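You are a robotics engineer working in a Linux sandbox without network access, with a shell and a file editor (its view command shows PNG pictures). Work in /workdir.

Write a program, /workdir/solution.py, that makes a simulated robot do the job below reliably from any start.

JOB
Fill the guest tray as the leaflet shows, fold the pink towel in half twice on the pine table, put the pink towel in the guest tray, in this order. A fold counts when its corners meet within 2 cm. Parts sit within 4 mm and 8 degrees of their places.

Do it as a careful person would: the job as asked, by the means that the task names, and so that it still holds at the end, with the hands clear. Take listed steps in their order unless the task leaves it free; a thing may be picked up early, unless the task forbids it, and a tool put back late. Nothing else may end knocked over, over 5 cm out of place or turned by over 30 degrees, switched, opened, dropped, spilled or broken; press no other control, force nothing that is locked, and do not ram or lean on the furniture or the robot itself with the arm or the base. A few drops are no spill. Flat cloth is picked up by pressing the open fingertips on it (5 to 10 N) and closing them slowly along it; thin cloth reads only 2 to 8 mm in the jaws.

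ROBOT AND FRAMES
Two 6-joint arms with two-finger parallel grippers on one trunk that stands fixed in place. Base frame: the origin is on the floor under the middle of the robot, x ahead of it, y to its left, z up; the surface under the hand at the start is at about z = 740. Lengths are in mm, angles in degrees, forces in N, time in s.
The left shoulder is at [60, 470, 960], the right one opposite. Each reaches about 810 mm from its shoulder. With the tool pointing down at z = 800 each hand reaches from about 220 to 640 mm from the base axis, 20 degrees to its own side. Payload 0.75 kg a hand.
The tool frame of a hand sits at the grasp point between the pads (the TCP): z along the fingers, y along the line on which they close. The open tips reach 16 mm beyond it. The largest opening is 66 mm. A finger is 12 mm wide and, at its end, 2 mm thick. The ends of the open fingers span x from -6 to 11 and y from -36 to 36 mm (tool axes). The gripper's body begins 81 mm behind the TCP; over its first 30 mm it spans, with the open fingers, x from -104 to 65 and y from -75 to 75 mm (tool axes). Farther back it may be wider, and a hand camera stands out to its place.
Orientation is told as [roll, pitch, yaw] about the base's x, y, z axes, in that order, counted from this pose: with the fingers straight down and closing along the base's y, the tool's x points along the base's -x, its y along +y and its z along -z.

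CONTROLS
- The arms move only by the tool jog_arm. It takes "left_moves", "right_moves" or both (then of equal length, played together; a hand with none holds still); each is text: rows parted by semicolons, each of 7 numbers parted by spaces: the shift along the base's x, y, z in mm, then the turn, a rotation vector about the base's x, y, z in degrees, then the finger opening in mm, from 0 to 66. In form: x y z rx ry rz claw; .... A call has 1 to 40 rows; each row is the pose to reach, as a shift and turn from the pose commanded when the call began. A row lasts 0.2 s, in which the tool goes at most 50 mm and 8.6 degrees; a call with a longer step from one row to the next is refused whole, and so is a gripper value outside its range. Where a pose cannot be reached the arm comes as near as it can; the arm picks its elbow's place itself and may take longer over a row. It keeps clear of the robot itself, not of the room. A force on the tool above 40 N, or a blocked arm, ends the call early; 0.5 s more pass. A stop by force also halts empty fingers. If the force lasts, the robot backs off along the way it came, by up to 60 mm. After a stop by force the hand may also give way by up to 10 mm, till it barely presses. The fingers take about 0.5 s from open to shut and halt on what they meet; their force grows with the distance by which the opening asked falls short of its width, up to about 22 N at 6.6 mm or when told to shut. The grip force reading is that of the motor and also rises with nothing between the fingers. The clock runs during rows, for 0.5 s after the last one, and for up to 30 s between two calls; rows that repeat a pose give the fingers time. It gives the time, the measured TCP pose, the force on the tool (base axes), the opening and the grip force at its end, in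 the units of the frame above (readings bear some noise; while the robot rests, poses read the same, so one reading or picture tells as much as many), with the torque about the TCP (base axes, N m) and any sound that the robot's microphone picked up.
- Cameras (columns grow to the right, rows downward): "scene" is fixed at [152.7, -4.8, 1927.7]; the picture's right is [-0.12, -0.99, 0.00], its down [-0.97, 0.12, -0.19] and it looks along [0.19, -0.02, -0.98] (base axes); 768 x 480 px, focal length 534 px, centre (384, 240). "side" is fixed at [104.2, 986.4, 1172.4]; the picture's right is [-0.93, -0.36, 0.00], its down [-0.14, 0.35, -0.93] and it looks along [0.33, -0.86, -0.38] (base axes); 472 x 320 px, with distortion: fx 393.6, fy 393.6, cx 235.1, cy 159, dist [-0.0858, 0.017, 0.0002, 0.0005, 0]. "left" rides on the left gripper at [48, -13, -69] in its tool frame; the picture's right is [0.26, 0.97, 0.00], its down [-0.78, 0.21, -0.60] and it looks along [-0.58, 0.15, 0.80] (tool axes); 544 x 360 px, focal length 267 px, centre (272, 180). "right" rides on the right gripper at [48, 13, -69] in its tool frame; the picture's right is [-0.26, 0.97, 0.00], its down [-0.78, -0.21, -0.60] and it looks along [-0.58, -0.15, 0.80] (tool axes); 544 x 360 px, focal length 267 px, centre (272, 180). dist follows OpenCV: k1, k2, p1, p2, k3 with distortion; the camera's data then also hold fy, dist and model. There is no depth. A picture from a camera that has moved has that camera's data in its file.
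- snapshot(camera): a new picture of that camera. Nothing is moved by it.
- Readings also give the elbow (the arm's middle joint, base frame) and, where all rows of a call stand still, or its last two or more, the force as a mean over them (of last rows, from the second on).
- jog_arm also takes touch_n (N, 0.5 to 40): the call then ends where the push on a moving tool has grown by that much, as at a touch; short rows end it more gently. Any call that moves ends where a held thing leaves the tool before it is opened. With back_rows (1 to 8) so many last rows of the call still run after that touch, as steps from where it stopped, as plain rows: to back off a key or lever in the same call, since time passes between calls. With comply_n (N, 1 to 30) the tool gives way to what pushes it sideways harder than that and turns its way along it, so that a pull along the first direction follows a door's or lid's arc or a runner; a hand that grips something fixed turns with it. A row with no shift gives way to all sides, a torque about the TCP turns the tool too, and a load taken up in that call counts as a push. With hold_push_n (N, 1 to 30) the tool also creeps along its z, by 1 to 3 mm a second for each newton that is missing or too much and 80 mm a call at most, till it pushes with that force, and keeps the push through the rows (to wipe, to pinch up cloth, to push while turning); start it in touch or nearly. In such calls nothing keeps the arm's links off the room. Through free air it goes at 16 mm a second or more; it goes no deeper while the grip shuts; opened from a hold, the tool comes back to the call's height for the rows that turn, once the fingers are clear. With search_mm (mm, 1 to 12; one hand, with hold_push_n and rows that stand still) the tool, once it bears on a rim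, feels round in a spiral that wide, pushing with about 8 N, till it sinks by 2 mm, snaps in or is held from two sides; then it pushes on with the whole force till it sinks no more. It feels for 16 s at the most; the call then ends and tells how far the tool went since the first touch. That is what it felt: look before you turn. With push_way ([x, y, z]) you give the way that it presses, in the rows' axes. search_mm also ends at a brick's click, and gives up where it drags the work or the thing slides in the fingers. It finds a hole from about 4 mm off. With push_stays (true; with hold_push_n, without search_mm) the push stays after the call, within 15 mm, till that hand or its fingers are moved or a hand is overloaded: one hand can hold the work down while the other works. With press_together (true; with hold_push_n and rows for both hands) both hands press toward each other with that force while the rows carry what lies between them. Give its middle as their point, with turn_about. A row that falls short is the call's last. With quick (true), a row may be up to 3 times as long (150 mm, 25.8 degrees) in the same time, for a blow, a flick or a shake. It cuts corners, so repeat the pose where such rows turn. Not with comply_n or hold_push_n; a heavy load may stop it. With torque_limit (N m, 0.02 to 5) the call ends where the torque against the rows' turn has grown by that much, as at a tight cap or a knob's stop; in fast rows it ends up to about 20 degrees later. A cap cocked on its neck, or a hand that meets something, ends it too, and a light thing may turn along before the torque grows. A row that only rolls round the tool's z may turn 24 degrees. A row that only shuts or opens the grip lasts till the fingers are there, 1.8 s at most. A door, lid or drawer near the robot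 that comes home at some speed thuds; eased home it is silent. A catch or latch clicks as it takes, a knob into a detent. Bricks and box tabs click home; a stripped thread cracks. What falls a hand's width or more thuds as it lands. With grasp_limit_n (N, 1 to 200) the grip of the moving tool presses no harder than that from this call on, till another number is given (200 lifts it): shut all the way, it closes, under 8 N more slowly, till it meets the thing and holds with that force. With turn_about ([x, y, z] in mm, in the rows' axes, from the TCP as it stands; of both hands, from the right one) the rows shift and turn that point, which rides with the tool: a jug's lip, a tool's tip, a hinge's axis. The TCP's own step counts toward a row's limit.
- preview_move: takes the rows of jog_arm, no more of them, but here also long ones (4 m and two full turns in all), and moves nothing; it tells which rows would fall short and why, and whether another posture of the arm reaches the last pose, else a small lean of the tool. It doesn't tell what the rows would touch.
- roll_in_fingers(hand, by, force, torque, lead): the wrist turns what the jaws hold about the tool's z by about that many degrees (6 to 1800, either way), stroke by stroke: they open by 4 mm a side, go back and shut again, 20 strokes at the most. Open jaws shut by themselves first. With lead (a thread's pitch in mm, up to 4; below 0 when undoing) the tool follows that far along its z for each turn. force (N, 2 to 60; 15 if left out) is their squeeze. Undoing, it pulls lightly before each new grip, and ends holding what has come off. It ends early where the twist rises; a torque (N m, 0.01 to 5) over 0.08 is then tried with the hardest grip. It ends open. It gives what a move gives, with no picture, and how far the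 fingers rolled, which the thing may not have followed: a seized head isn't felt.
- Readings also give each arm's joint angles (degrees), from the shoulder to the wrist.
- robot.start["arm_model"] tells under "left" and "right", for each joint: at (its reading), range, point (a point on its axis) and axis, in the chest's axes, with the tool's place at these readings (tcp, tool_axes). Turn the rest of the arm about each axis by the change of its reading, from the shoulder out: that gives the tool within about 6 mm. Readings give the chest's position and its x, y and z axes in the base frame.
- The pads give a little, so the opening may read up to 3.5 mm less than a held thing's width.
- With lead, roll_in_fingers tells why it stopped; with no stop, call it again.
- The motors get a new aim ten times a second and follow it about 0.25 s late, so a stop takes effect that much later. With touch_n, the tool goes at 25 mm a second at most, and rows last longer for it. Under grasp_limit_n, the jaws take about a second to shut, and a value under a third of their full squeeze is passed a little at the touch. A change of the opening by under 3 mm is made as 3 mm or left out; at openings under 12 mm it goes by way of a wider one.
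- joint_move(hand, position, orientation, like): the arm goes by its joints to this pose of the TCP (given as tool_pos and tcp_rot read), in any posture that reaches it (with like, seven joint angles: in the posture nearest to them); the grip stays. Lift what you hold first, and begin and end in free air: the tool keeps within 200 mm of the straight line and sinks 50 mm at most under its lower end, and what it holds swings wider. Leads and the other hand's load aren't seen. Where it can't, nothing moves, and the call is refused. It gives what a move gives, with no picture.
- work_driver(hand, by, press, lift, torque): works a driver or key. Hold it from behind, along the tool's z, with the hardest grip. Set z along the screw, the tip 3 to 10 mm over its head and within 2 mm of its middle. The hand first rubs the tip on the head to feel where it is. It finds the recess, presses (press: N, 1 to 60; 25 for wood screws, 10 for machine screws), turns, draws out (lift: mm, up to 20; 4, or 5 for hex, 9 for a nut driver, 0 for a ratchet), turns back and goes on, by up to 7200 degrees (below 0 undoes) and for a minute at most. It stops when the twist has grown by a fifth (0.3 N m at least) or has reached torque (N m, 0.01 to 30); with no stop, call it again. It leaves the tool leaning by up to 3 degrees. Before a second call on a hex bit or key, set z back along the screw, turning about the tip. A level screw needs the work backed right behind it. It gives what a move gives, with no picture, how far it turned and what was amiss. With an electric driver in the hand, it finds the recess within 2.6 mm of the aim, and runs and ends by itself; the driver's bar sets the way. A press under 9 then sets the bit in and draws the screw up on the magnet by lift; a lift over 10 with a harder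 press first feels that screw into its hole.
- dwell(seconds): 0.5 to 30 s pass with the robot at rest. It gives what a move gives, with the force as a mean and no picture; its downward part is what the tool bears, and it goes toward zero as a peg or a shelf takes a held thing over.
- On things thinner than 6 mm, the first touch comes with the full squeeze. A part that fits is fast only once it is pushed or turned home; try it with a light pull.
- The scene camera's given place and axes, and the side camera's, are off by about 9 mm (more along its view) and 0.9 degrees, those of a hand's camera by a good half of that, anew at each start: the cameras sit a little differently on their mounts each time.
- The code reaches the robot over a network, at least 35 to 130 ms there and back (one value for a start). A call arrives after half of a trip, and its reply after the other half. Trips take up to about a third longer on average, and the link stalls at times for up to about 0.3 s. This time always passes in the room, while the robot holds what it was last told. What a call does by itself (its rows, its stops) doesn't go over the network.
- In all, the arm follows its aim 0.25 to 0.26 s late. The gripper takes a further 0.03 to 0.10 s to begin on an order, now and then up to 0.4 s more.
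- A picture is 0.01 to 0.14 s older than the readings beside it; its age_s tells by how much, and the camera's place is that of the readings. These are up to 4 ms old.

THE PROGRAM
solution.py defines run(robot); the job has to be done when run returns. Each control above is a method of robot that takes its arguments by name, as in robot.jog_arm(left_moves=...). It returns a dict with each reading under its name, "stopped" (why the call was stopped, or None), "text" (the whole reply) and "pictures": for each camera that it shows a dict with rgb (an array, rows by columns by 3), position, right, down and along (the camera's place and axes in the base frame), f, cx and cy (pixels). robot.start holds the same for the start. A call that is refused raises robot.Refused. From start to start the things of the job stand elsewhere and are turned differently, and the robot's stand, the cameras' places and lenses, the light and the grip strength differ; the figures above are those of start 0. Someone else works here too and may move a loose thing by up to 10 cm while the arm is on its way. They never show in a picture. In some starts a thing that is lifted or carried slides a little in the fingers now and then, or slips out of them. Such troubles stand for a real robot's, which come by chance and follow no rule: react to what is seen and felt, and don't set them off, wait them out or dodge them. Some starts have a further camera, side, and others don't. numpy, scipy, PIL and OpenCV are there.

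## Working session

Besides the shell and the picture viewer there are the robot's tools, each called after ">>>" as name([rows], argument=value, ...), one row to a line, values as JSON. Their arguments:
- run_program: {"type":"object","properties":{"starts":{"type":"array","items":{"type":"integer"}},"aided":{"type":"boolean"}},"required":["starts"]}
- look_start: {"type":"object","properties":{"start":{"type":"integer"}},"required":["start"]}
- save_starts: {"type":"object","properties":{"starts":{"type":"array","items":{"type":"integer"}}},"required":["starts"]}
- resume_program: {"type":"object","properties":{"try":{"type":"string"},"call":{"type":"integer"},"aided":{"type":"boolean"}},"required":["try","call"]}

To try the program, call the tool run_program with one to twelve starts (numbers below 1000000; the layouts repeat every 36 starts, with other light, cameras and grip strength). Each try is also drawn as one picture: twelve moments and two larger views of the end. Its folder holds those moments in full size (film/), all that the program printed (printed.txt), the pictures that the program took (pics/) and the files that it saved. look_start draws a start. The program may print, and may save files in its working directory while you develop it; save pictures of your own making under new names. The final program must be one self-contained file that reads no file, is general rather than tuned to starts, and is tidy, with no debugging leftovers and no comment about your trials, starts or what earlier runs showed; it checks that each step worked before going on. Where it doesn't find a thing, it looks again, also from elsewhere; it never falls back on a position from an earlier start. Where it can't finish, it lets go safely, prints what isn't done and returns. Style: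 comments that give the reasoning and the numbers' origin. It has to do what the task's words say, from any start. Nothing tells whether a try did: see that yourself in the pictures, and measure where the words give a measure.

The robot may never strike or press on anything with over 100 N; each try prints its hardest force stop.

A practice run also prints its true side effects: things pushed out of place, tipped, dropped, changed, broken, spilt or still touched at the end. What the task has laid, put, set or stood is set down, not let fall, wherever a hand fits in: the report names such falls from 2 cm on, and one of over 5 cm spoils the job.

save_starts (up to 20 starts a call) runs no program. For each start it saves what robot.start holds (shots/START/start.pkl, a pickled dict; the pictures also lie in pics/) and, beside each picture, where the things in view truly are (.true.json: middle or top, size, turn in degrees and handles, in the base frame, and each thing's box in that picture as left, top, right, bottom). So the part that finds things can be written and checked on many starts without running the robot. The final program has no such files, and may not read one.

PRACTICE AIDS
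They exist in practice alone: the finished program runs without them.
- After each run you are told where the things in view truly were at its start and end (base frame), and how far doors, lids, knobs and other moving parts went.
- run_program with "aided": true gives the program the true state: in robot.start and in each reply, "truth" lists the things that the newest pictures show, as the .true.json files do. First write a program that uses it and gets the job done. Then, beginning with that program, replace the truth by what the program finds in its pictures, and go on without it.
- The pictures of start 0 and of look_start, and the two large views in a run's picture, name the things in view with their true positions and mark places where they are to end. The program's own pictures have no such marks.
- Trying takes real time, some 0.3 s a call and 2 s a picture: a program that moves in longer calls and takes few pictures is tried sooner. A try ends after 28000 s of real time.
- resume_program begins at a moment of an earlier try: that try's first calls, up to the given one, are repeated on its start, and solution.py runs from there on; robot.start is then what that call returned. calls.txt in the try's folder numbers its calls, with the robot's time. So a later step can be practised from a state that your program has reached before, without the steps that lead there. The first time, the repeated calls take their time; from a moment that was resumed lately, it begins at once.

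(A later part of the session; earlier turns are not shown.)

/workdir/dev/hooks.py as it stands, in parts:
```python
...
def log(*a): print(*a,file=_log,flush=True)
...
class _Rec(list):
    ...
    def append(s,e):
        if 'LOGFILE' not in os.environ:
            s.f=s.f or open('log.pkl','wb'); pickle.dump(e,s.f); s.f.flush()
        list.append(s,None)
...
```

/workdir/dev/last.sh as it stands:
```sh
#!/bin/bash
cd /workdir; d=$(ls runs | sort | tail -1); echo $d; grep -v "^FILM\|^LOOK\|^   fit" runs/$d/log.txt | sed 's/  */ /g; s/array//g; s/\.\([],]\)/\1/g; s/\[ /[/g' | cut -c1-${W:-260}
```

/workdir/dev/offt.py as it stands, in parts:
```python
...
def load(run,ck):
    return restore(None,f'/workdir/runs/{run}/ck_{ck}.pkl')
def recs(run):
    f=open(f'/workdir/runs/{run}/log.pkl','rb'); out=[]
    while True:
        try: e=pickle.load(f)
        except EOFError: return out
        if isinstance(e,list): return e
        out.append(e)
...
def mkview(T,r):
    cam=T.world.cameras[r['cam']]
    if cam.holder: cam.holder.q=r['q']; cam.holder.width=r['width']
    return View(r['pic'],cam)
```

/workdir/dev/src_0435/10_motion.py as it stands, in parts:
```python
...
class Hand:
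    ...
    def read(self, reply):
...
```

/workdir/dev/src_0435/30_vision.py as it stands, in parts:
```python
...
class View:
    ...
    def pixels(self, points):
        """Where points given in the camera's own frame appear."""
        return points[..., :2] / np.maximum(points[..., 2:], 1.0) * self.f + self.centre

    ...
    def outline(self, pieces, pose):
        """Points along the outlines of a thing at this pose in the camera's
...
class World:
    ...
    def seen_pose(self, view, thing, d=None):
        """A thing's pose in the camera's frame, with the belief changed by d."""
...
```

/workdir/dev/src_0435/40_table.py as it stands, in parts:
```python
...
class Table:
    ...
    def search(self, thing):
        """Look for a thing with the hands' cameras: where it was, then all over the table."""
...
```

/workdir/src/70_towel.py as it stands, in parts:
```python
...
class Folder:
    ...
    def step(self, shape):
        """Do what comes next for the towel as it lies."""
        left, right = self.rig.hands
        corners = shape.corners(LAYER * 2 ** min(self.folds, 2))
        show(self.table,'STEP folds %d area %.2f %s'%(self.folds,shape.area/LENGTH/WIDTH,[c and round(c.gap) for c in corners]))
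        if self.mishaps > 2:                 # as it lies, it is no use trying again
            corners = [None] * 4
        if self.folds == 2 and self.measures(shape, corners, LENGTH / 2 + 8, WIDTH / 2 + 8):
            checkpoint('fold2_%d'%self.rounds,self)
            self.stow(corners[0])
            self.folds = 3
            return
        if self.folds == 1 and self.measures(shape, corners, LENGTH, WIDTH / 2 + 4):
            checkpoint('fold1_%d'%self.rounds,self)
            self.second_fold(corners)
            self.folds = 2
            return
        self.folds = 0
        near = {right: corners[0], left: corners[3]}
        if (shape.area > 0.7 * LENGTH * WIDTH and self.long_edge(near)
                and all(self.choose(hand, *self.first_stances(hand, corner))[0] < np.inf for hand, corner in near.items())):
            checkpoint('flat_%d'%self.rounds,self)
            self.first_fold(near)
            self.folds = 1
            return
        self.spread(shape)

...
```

View /workdir/view/a.png

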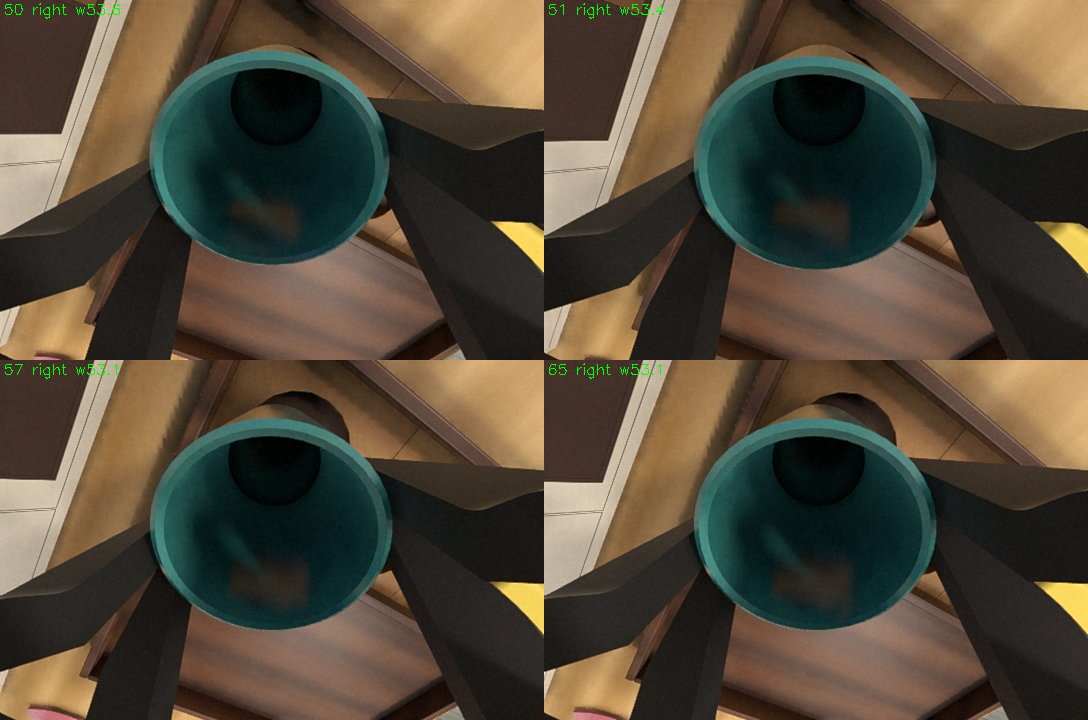

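```bash
cd /workdir; cat dev/fits.py; sed -n 53,74p src/20_shapes.py; grep -n "def fit(" -A75 src/30_vision.py | cut -d- -f2- | cut -c1-170; grep -n "def likeness" -A42 src/30_vision.py | cut -d- -f2- | cut -c1-170
```

```text
# fits.py run start look[:name] ... : draw the last fit at these looks (own solution unless NEW=1)
import sys; exec(open('/workdir/dev/replay.py').read())
run,s=sys.argv[1:3]; want=[(int(a.split(':')[0]),a.split(':')[1]) for a in sys.argv[3:]]; ims={}
def setup(G):
    def f(W,v,t,ok,L):
        for k,n in want:
            if k==len(G['REC'])-1 and t.name.endswith(n):
                m=v.likeness(t.pieces[0].colour); m=np.uint8(np.dstack([np.clip(m if m.max()>0 else m/3+1,0,1)*255]*3))
                ims[k,n]=[draw(v,L,k=1.4),draw(v,L,cv2.resize(m,None,fx=1.4,fy=1.4),k=1.4)]; print(k,n,ok,L and (L['good'].sum(),L['shown'].sum(),L['chi']))
    G['ONFIT'].append(f)
replay(run,s,max(want)[0],own='NEW' not in os.environ,setup=setup); save('/workdir/view/a.png',sum(ims.values(),[]),2)
# The tray's pockets: middle, then half sizes and corner radius. They are cut into a board at z = 12.
BOARD_Z, POCKET_Z, TRAY_HEIGHT = 12.0, 5.0, 24.0
TRAY_HALF = np.array([140.0, 146.0])
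POCKETS = {"soap dish": ((-78.0, -95.9), (44.4, 30.1, 0.5)), "tumbler": ((89.8, -95.9), (28.5,)),
           "guest shampoo": ((11.9, -117.5), (16.5,)), "guest lotion": ((11.9, -74.4), (16.5,))}
# The two compartments inside the walls: the middle of each one's floor, and its half sizes.
BOARD = (np.array([0.0, -95.5, BOARD_Z]), np.array([131.5, 42.0]))
TOWEL_BAY = (np.array([0.0, 47.0, POCKET_Z]), np.array([133.0, 92.0]))

SHAPES = {
    "guest tray": [Piece("dark", [ring(z, *TRAY_HALF, 0.5) for z in (0, TRAY_HEIGHT)])]
    + [Piece("dark", [ring(BOARD_Z, *size) + [*middle, 0]]) for middle, size in POCKETS.values()],
    "soap dish": [Piece("white", [ring(20, 42.5, 28, 8.6), ring(19, 43, 28.5, 9.1)], [ring(10, 42.5, 28, 8.6)])],
    "guest soap": [Piece("yellow", [ring(z, 33 - k, 20 - k, 6 - k) for z, k in ((0, 4), (1.2, 1.2), (4, 0), (20, 0), (22.8, 1.2), (24, 4))])],
    # The tumbler's lower wall mirrors the wood and is no use.
    "tumbler": [Piece("teal", [ring(87.5, 28)], [ring(65, 27.5)])],
    "guest shampoo": bottle("orange"),
    "guest lotion": bottle("purple"),
}
# Each thing as one convex solid that stands on z = 0.
SOLIDS = {name: np.vstack([piece.points for piece in pieces] + [pieces[0].points * [1, 1, 0]])
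          for name, pieces in SHAPES.items()}
342:    def fit(self, view, thing, share=0.55, least=0.2):
        """Fit the thing's outline to the picture's edges. The belief is updated
        only if edges lie along `share` of what is not hidden and `least` of
        the whole, and the change is plausible. Returns whether it was."""
        # Blur and the colour's limits shift a whole outline in or out, so its size tells little.
        self.doubt("swell", (0.5, 0, 0, 0, 0, 0))
        keys = ["swell", view.camera, thing] + [key for key in self.block if isinstance(key, tuple) and key[0] is view.hand]
        free = np.concatenate([np.arange(len(self.cov))[self.block[key]] for key in keys])
        free = free[np.diag(self.cov)[free] > 0]
        prior = self.cov[np.ix_(free, free)]
        image, hidden = view.likeness(thing.pieces[0].colour), self.hidden(view, thing)
        d = np.zeros(len(self.cov))
        for round_, reach in enumerate((7, 5, 4, 3, 2.5, 2.5)):
            pose = self.seen_pose(view, thing, d)
            points, normals = view.outline(thing.pieces, pose)
            seen = points @ pose[1].T + pose[0]
            uv = view.pixels(seen) + d[free[0]] * normals
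            shown, whole = view.within(uv), len(uv)
            if shown.sum() < 12:
                return False
            points, normals, seen, uv = points[shown], normals[shown], seen[shown], uv[shown]
            slopes = [np.ones(len(uv))]
            for k in free[1:]:
                p, axes = self.seen_pose(view, thing, d + 0.01 * (np.arange(len(d)) == k))
                slopes.append(((view.pixels(points @ axes.T + p) - view.pixels(seen)) * normals).sum(1) / 0.01)
            slopes = np.array(slopes).T
            shift = np.zeros(2)
            if round_ == 0:
                spread = np.sqrt(np.einsum("ij,jk,ik->i", slopes, prior, slopes).max())
                shift = self.match(view, thing, np.clip(3 * spread, 3, 48 if view.hand else 10), hidden)[1]
            offsets, found = nearest_edges(image, uv + shift, normals, reach if view.hand else 0.6 * reach)
            if view.hand:    # in the scene's coarse picture, shadows lie too close to the edges
                offsets += view.sharpen(uv + shift + offsets[:, None] * normals, normals)
            offsets += normals @ shift
            column, row = np.clip(uv + shift, 0, view.size - 1).round().astype(int).T
            shown = ~hidden[row, column] & view.within(uv + shift)
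            found &= shown
            if found.sum() < 12:
                return False
            # An edge is good to 0.4 px and a shape to 0.2 mm; neighbours err alike, so 20 count at most.
            noise = np.hypot(0.4, 0.2 * view.f / seen[:, 2])
            misfit = offsets - normals @ shift
            for _ in range(3):
                weights = found / (1 + (misfit / (noise * reach / 2)) ** 2) / noise ** 2 / max(1, found.sum() / 20)
                information = slopes.T @ (weights[:, None] * slopes)
                step = np.linalg.solve(information + np.linalg.inv(prior),
                                       slopes.T @ (weights * (offsets + slopes @ d[free])))
                misfit = offsets - slopes @ (step - d[free])
            d[free] = step
        good = found & (np.abs(misfit) < 2.5 * noise)
        pull = np.linalg.solve(prior, d[free])
        self.last = dict(uv=uv, normals=normals, offsets=offsets, good=good, shown=shown, chi=pull @ d[free], misfit=misfit, points=points, swell=d[free[0]])
        if good.sum() < max(12, share * shown.sum(), min(least * whole, 45)) or pull @ d[free] > 45:
            return False
        link = self.cov[:, free].copy()
        self.cov -= link @ np.linalg.solve(np.eye(len(free)) + information @ prior, information) @ link.T
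        self.cov = (self.cov + self.cov.T) / 2
        self.correct(link @ pull)
        return True

    def correct(self, d):
        for key, k in self.block.items():
            if isinstance(key, tuple):
                hand, kind = key
                if kind == "shift":
                    hand.shift, hand.shoulder = hand.shift + d[k][:3], hand.shoulder + d[k][:3]
                else:
                    hand.zero = hand.zero + d[k]
                if kind == "sag":
                    self.sag[hand] = self.sag[hand] + d[k]
            elif isinstance(key, Body) and key.local is not None:
                key.local = key.nudged(d[k])

    def find_fingers(self, view):
        """The first fit of the fingers, which tells where their camera sits.
        It may be 20 mm off along its view, which makes them a quarter larger."""
109:    def likeness(self, colour):
        """How much each pixel has of a colour, mostly from 0 to 1. The limits
        lie between the clusters that the things form in (red, blue, light)."""
        if colour not in self.maps:
            red, blue, light = self.red, self.blue, self.light
            self.maps[colour] = np.float32({
                "dark": lambda: -1.5 * np.exp(light),
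                "brown": lambda: ramp(light, -0.3, -0.6) * ramp(red, -0.1, 0.0) * ramp(blue, 0.6, 0.45),
                "white": lambda: ramp(blue - red, 0.05, 0.45) * ramp(red, 0.06, -0.04) * ramp(red, -0.55, -0.35)
                * ramp(light, -0.9, -0.55),
                "yellow": lambda: ramp(blue, -0.05, -0.35) * ramp(red + 0.15 * blue, 0.08, -0.02),
                "orange": lambda: ramp(red - blue, 0.1, 0.5) * ramp(red, -0.04, 0.04) * ramp(blue, 0.05, -0.05)
                * ramp(light, -1.5, -1.0),
                "teal": lambda: ramp(red, -0.2, -0.7) * ramp(blue, 0.0, 0.2),
                "purple": lambda: ramp(blue - 0.7 * np.abs(red - 0.08), 0.3, 0.7),
                "pink": lambda: ramp(blue, 0.05, 0.3) * ramp(red, -0.05, 0.07) * ramp(blue - 0.7 * red, 0.62, 0.5)
                * ramp(light + 2 * blue + red, 0.15, 0.5),
                "robot": lambda: (light < -0.7) & (red < 0.03) & (red > -0.45) & (blue > 0.1) & (blue < 0.6),
                "wood": lambda: (np.abs(red) < 0.12) & (np.abs(blue - 0.02) < 0.16) & (light > -0.7),
            }[colour]())
        return self.maps[colour]

    def sharpen(self, uv, normals):
        """A likeness puts an edge up to 2 px toward its darker side. This is the
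        way from there, along the normal, to where the plain colours change."""
        line, way = np.arange(-2, 2.01, 0.5), np.zeros(len(uv))
        for _ in range(3):
            at = uv[:, None] + (way[:, None] + line)[..., None] * normals[:, None]
            change = np.diff(np.stack([sample(plane, at) for plane in self.planes], -1), axis=1)
            weight = np.maximum(np.einsum("ijk,ik->ij", change, change.sum(1)), 1e-3) ** 2
            way = np.clip(way + weight @ (line[1:] - 0.25) / weight.sum(1), -2, 2)
        return way

    def carrier(self, d=0.0):
        return self.hand.tool(self.q + self.hand.zero + d) if self.hand else (np.zeros(3), np.eye(3))

    def pose(self):
        return compose(self.carrier(), self.camera.local)

    def pixels(self, points):
        """Where points given in the camera's own frame appear."""
        return points[..., :2] / np.maximum(points[..., 2:], 1.0) * self.f + self.centre
```

```bash
cd /workdir; grep "fit guest tray\|^PLAN\|^FAILED" runs/045_start34/log.txt | sed -n '/PLAN tumbler left/,$p' | cut -c1-100 | sed 's/   fit guest tray//' | awk 'NR<=14 || /PLAN|FAILED/' | head -32; timeout 500 python3 dev/fits.py 045 34 49:tray 57:tray
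```

```text
PLAN tumbler left tilt 32 w 56 spot [300. -96. 740.] 
 False 13/18/187 chi 0.7 sd 0.30 
 True 123/128/212 chi 0.7 sd 0.28 err [ 1.5 -4.4  0.2] yaw -0.1 tilt 0.1/0
 True 197/198/266 chi 0.5 sd 0.22 err [ 1.6 -4.3  0.1] yaw -0.1 tilt 0.1/0
PLAN tumbler right tilt 8 w 56 spot None 
 False 30/37/37 chi 0.3 sd 0.16 
 False 33/36/36 chi 2.8 sd 0.42 
 True 58/88/418 chi 16.6 sd 0.41 err [ 1.8 -4.3  0. ] yaw -0.0 tilt 0.0/0
 False 43/59/384 chi 0.8 sd 0.57 
 False 34/61/377 chi 15.4 sd 0.54 
 True 49/69/389 chi 3.1 sd 0.47 err [ 3.6 -2.9  0. ] yaw -0.1 tilt 0.0/0
 True 45/66/389 chi 10.3 sd 0.51 err [3.9 1.8 0. ] yaw -0.1 tilt 0.0/0
 True 48/72/388 chi 0.7 sd 0.40 err [3.8 1.8 0. ] yaw -0.1 tilt 0.0/0
 False 44/66/386 chi 0.2 sd 0.34 
FAILED the tumbler does not go into its seat
PLAN tumbler right tilt 8 w 56 spot None 
FAILED the tumbler does not go into its seat
PLAN tumbler right tilt 8 w 56 spot None 
FAILED the tumbler does not go into its seat
PLAN tumbler right tilt 8 w 56 spot None 
FAILED the tumbler has been moved
PLAN tumbler right tilt 8 w 56 spot None 
FAILED the tumbler does not go into its seat
PLAN tumbler right tilt 8 w 56 spot None 
FAILED the tumbler does not go into its seat
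PLAN tumbler right tilt 16 w 56 spot None 
PLAN guest shampoo left tilt 16 w 30 spot [260. -72. 740.] 
PLAN guest shampoo right tilt 0 w 30 spot None 
PLAN guest lotion left tilt 8 w 30 spot [260. -64. 740.] 
PLAN guest lotion right tilt 8 w 30 spot None 
CRASH KeyError('pictures')Traceback (most recent call last):
  File "/workdir/dev/fits.py", line 11, in <module>
    replay(run,s,max(want)[0],own='NEW' not in os.environ,setup=setup); save('/workdir/view/a.png',sum(ims.values(),[]),2)
                                                                        ~~~~^^^^^^^^^^^^^^^^^^^^^^^^^^^^^^^^^^^^^^^^^^^^^^
  File "<string>", line 34, in save
ValueError: max() iterable argument is empty
```

View /workdir/view/a.png

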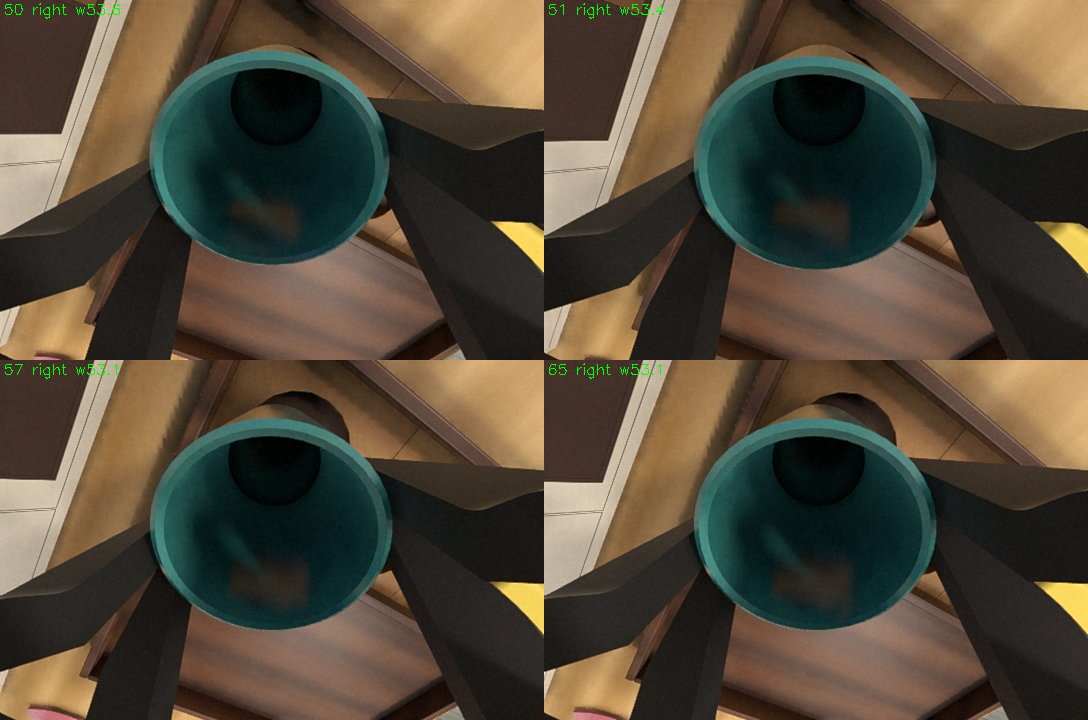

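```bash
cd /workdir; cat dev/offt.py | cut -c1-200; sed -n 20,36p dev/replay.py | cut -c1-220; grep -n "def hidden" -A26 src/30_vision.py | cut -d- -f2- | cut -c1-170
```

```text
import os,sys,pickle,types
os.environ['LOGFILE']='/dev/stdout'
import glob
src=''.join(open(f).read() for f in sorted(glob.glob('/workdir/src/*.py')))+open('/workdir/dev/hooks.py').read()
exec(compile(src,'built','exec'),globals())
def load(run,ck):
    return restore(None,f'/workdir/runs/{run}/ck_{ck}.pkl')
def recs(run):
    f=open(f'/workdir/runs/{run}/log.pkl','rb'); out=[]
    while True:
        try: e=pickle.load(f)
        except EOFError: return out
        if isinstance(e,list): return e
        out.append(e)
def tc(r):
    t=[t for t in r['truth'] or [] if t['name']=='pink towel']
    return np.array(t[0]['own_corners']) if t else None
def mkview(T,r):
    cam=T.world.cameras[r['cam']]
    if cam.holder: cam.holder.q=r['q']; cam.holder.width=r['width']
    return View(r['pic'],cam)
            return f
    init=G['Table'].__init__
    def keep(self,robot): init(self,robot); G['TABLE']=self
    G['Table'].__init__=keep
    if setup: setup(G)
    try: G['run'](R())
    except Done: pass
    return G
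def draw(view,L,im=None,k=1.5):
    if im is None: im=cv2.resize(view.rgb,None,fx=k,fy=k,interpolation=cv2.INTER_CUBIC)
    for u,g,s in zip(L['uv'],L['good'],L['shown']) if L else ():
        cv2.circle(im,tuple(np.int32((u+.5)*k*4-2)),5,(0,255,0) if g else (255,0,0) if s else (0,0,255),-1,cv2.LINE_AA,2)
    return im
def save(f,ims,cols):
    H=max(i.shape[0] for i in ims);W=max(i.shape[1] for i in ims); M=np.zeros(((len(ims)+cols-1)//cols*H,cols*W,3),np.uint8)
    for k,i in enumerate(ims): M[k//cols*H:k//cols*H+i.shape[0],k%cols*W:k%cols*W+i.shape[1]]=i
    cv2.imwrite(f,M[...,::-1])
302:    def hidden(self, view, thing):
        """The pixels where the robot or another thing may cover this one."""
        cover = np.zeros(view.size[::-1], np.uint8)
        if thing.name != "fingers":
            cover |= cv2.morphologyEx(np.uint8(view.likeness("robot")), cv2.MORPH_OPEN, np.ones((3, 3)))
        if thing.name == "guest tray":
            cover |= view.likeness("pink") > 0.5
        depth = norm(self.seen_pose(view, thing)[0])
        for other in [*self.things.values(), self.fingers.get(view.hand)]:
            if other is None or other is thing or other.local is None or other.name == "guest tray":
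                continue
            p, axes = self.seen_pose(view, other)
            if thing.name == "guest tray" or other.holder or norm(p) < depth:
                for points in [piece.points for piece in other.pieces] if other.solid is None else [other.solid]:
                    seen = points @ axes.T + p
                    if seen[:, 2].min() > 8:
                        cv2.fillConvexPoly(cover, cv2.convexHull(np.int32(view.pixels(seen).round())), 1)
        return grown(cover, 4 if view.hand else 2)

    def match(self, view, thing, span, hidden=None):
        """Slide the thing's outline over the picture by up to `span` pixels.
        Returns the best contrast across it, and that shift."""
        pose = self.seen_pose(view, thing)
        points, normals = view.outline(thing.pieces, pose)
        uv = view.pixels(points @ pose[1].T + pose[0])
        shown = view.within(uv)
        if hidden is not None:
```

```bash
cd /workdir; cat > dev/t32.py <<'E'
exec(open('/workdir/dev/offt.py').read())
D=recs('045_start34'); T=load('045_start34','filled'); W=T.world; ims=[]
for k in (44,49):
    r=D[k]; v=mkview(T,r); tr=[t for t in r['truth'] if t['name']=='guest tray' and 'top' not in t]
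    for t in T.things.values():
        if t is not T.tray: t.local=None
    if tr: T.tray.local=(np.array([*tr[0]['centre'][:2],740])+[-4,-5,0],T.tray.local[1])
    im=cv2.resize(r['pic']['rgb'],None,fx=1.5,fy=1.5,interpolation=cv2.INTER_CUBIC)
    pose=W.seen_pose(v,T.tray); pts,n=v.outline(T.tray.pieces,pose); uv=v.pixels(pts@pose[1].T+pose[0])
    for u in uv: cv2.circle(im,tuple(np.int32((u+.5)*6-2)),3,(0,255,0),-1,cv2.LINE_AA,2)
    ims.append(im)
cv2.imwrite('/workdir/view/a.png',np.hstack(ims)[...,::-1])
E
python3 dev/t32.py
```

```text
(no output)
```

View /workdir/view/a.png

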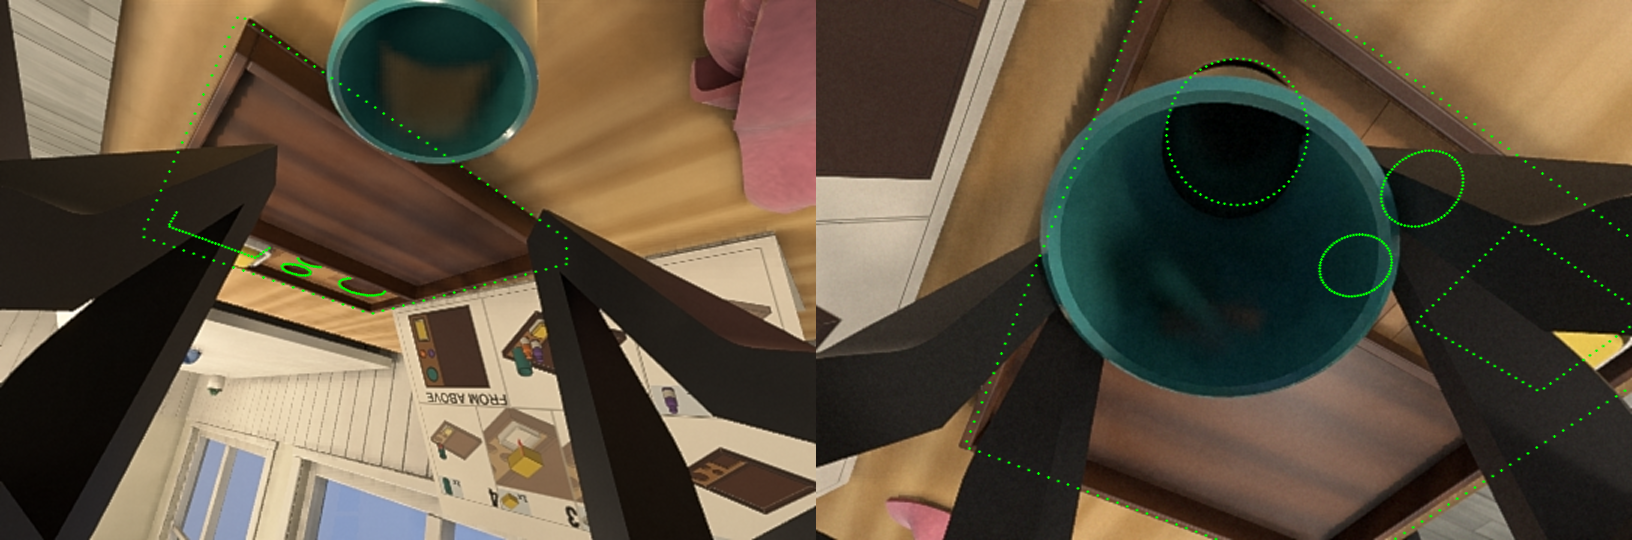

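```bash
cd /workdir; cat > dev/t33.py <<'E'
import re,glob,sys,numpy as np
for f in sorted(glob.glob('/workdir/runs/%s_*/log.txt'%sys.argv[1])):
    L=open(f).read().split('\n'); out=[]; name=None; n=0
    for i,l in enumerate(L):
        if l.startswith('PLAN'): name=l.split(' right')[0].split()[-1][:4] if 'spot None' in l else None; n=0
        if l.startswith('   above') and name and n==0:
            n=1; j=i
            while not L[j].startswith('LOOK'): j-=1
            blk='\n'.join(L[j:i]); m=re.search(r'tray (\w)\w+ (\d+)/(\d+)/\d+ chi (\S+) sd \S+ (?:err \[(.*?)\])?',blk); e=re.findall(r'(?:%s)\w* True.*err \[(.*?)\]'%name,blk)
            d=(np.array(e[-1].split(),float)-np.array(m[5].split(),float))[:2] if m and m[5] and e else None
            out.append('%s %s'%(name,m and '%s%d%%/%s%s'%(m[1],100*int(m[2])/int(m[3]),m[3],'' if d is None else '(%.0f,%.0f)'%tuple(d))))
    print(f.split('/')[3][9:],' | '.join(out)[:230])
E
python3 dev/t33.py 045
```

```text
0 dish T96%/217(0,0) | soap T100%/205(-0,0) | tumb F100%/19 | sham T89%/99(1,-1) | loti T83%/55(1,1)
10 
13 dish T96%/213(1,-1) | soap T93%/215(1,-1) | soap T93%/211(1,-1) | soap T91%/211(1,-1) | tumb F100%/32 | sham T100%/72 | loti F100%/28
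17 dish T99%/238(-1,-0) | soap T94%/259(-0,0) | tumb F87%/32 | sham T100%/93(-1,-1) | loti F97%/37
2 dish T96%/237(-1,-0) | soap T95%/205(-1,0) | tumb T100%/106(-0,-1) | sham T100%/73(-1,-1) | loti T88%/61(0,-0)
20 dish T100%/234(0,-1) | soap T96%/187(0,-0) | tumb F100%/35 | sham T100%/67(1,-1) | loti F100%/32
23 dish T99%/199(-1,-1) | soap T95%/223(-0,-0) | tumb None | sham T100%/69(0,-0) | loti T100%/47(0,0)
26 dish T100%/229(-0,-0) | soap T98%/201(-0,1) | tumb None | sham T83%/128 | loti F80%/26
31 dish T99%/245(1,-0) | soap T99%/233(-0,-0) | soap T98%/248(0,-0) | tumb F100%/30 | sham T84%/126(0,-1) | loti T100%/48(0,0)
34 dish T100%/259(-1,0) | soap T99%/255(-1,-0) | tumb F72%/59 | tumb T86%/75(-7,-1) | tumb T87%/74(-7,-1) | tumb T92%/78(-7,-1) | tumb T92%/68(-7,-1) | tumb T73%/72(-1,-1) | sham T89%/96(-0,-0) | loti T93%/59(-1,-0)
5 dish T100%/264(0,0) | soap T98%/267(-0,-0) | tumb F100%/22 | sham T95%/70(0,-0) | loti F100%/44
7 dish T100%/242(1,-0) | soap T97%/207(-0,-0) | tumb T96%/81(1,0) | sham T81%/126(0,-1) | loti F100%/31
```

```bash
cd /workdir; grep -n "class World" -A26 src/30_vision.py | cut -d- -f2- | cut -c1-150; grep -n "^STANDING\|def upright" -A2 src/30_vision.py; python3 dev/ts.py 045 31 | cut -c1-900; S=.3 python3 dev/top.py 045 strung,triangle,STEP 31
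```

```text
38
```

View /workdir/view/a.png

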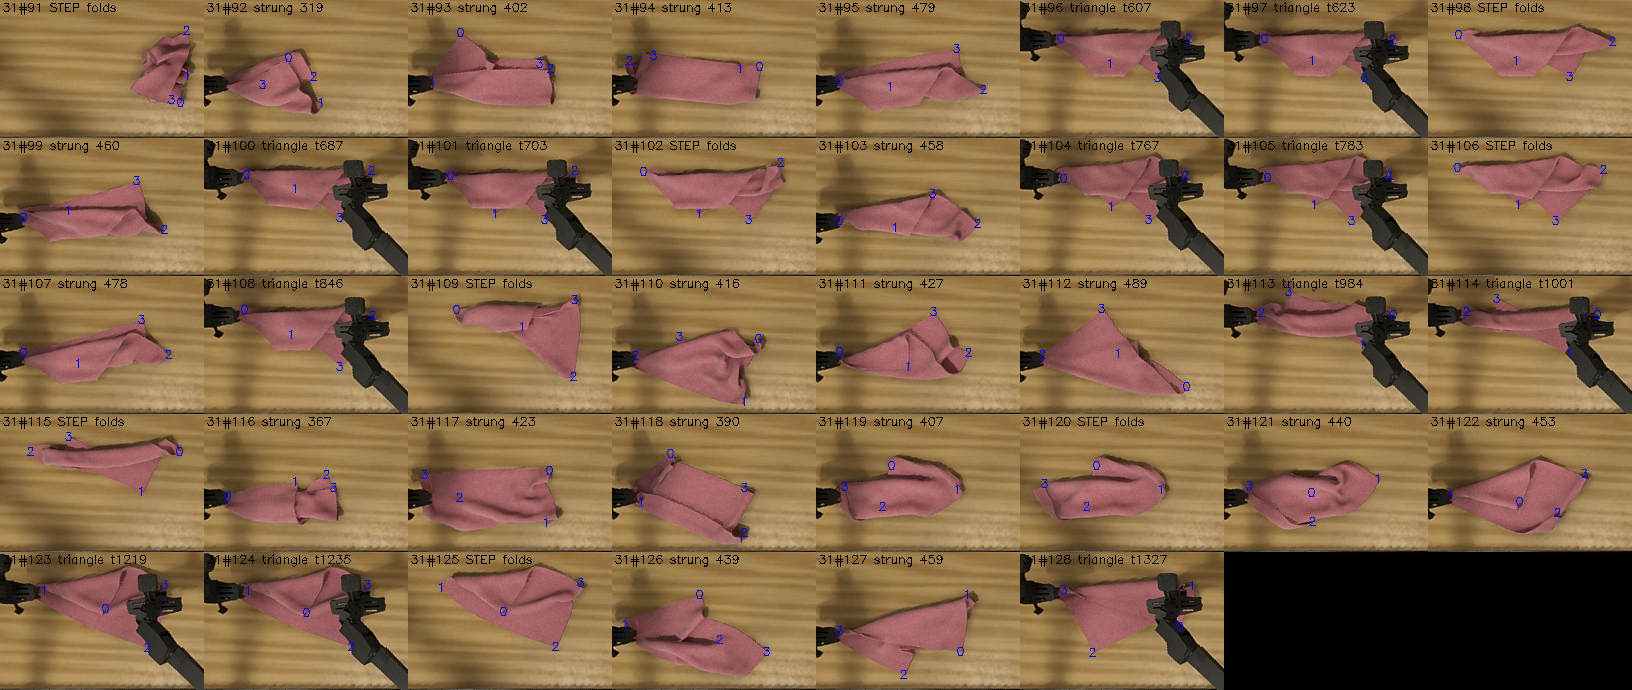

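```bash
cd /workdir; grep -n "class World" -A26 src/30_vision.py | cut -c1-150; grep -n "^STANDING\|def upright" -A2 src/30_vision.py; for s in 0 2 5 7 13 17 20 23 26 31 34; do echo -n "$s: "; grep -oE "^triangle|^FAILED the towel has not|^STEP folds .|^strung|^FAILED" runs/045_start$s/log.txt | sed 's/triangle/T/; s/FAILED the towel has not/N/; s/STEP folds /|/; s/strung/s/; s/FAILED/F/' | tr -d '\n'; echo; done
```

```text
222:class World:
223-    """A Kalman filter over the joints' offsets, the cameras' mounts and the
224-    things' poses. Each outline that is fitted to a picture improves them all,
225-    so the arms' errors of several degrees are learnt as the work goes on."""
226-
227-    def __init__(self, rig):
228-        self.rig = rig
229-        start = rig.robot.start["pictures"]
230-        self.cameras = {"scene": Body("scene", given_pose(start["scene"]))}
231-        self.told_mounts = {hand: relative(hand.tool(hand.q), given_pose(start[hand.name])) for hand in rig.hands}
232-        self.cameras.update({hand.name: Body(hand.name, mount, hand) for hand, mount in self.told_mounts.items()})
233-        self.things = {name: Body(name) for name in SHAPES}
234-        self.fingers = {hand: Body("fingers", (np.zeros(3), np.eye(3)), hand) for hand in rig.hands}
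235-        blocks = [*self.cameras.values(), *self.things.values(), *self.fingers.values(),
236-                  *itertools.product(rig.hands, ("offset", "sag", "shift")), "swell"]
237-        self.block = {key: slice(6 * k, 6 * k + 6) for k, key in enumerate(blocks)}
238-        self.cov = np.zeros((6 * len(blocks),) * 2)
239-        # The errors' sizes are those that the robot's description gives.
240-        for camera in self.cameras.values():
241-            camera.wood = None
242-            self.doubt(camera, (6, 4, 7, 0.4, 0.4, 0.4) if camera.holder else (9, 9, 16, 0.8, 0.8, 0.8))
243-        for hand in rig.hands:
244-            self.doubt((hand, "offset"), (0.6, 0.6, 0.8, 2, 2, 2))
245-            self.doubt((hand, "sag"), (SAG,) * 6)
246-            self.doubt((hand, "shift"), SHIFT)
247-        self.sag = {hand: np.zeros(6) for hand in rig.hands}
248-        self.last_seen_from = {hand: hand.place for hand in rig.hands}
74:    def upright(self):
75-        return self.pose()[1][2, 2] > 0.7
76-
--
216:STANDING = (60, 60, 0.3, 0.2, 0.2, 15)
217-# The share of each joint's error that changes with the posture, in degrees, and the way it takes to change.
218-SAG, SAG_WAY = 0.15, 200.0
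0: F|0ssT|0sF|0sssTT|0|1|2
2: |0ssT|0|1|2
5: |0ssssF|0F|0sssT|0sT|0|1|2
7: FFF|0ssT|0F|0|1|2
13: F|0ssT|0|1|2|3F|0F|0ssT|0|1|2|3F|0F|0ssT|0|1|2FFFFFFFFFFFFF
17: F|0ssF|0sssT|0ssT|0|1|2
20: |0ssssF|0sT|0F|0ssT|0|1|2
23: F|0ssT|0|1|2
26: |0sssT|0|1ssT|0|1|2
31: |0ssssTTN|0sTTN|0sTTN|0sT|0sssTTN|0ssssF|0ssTTN|0ssT
34: FFFFFF|0sssTT|0|1|2
```

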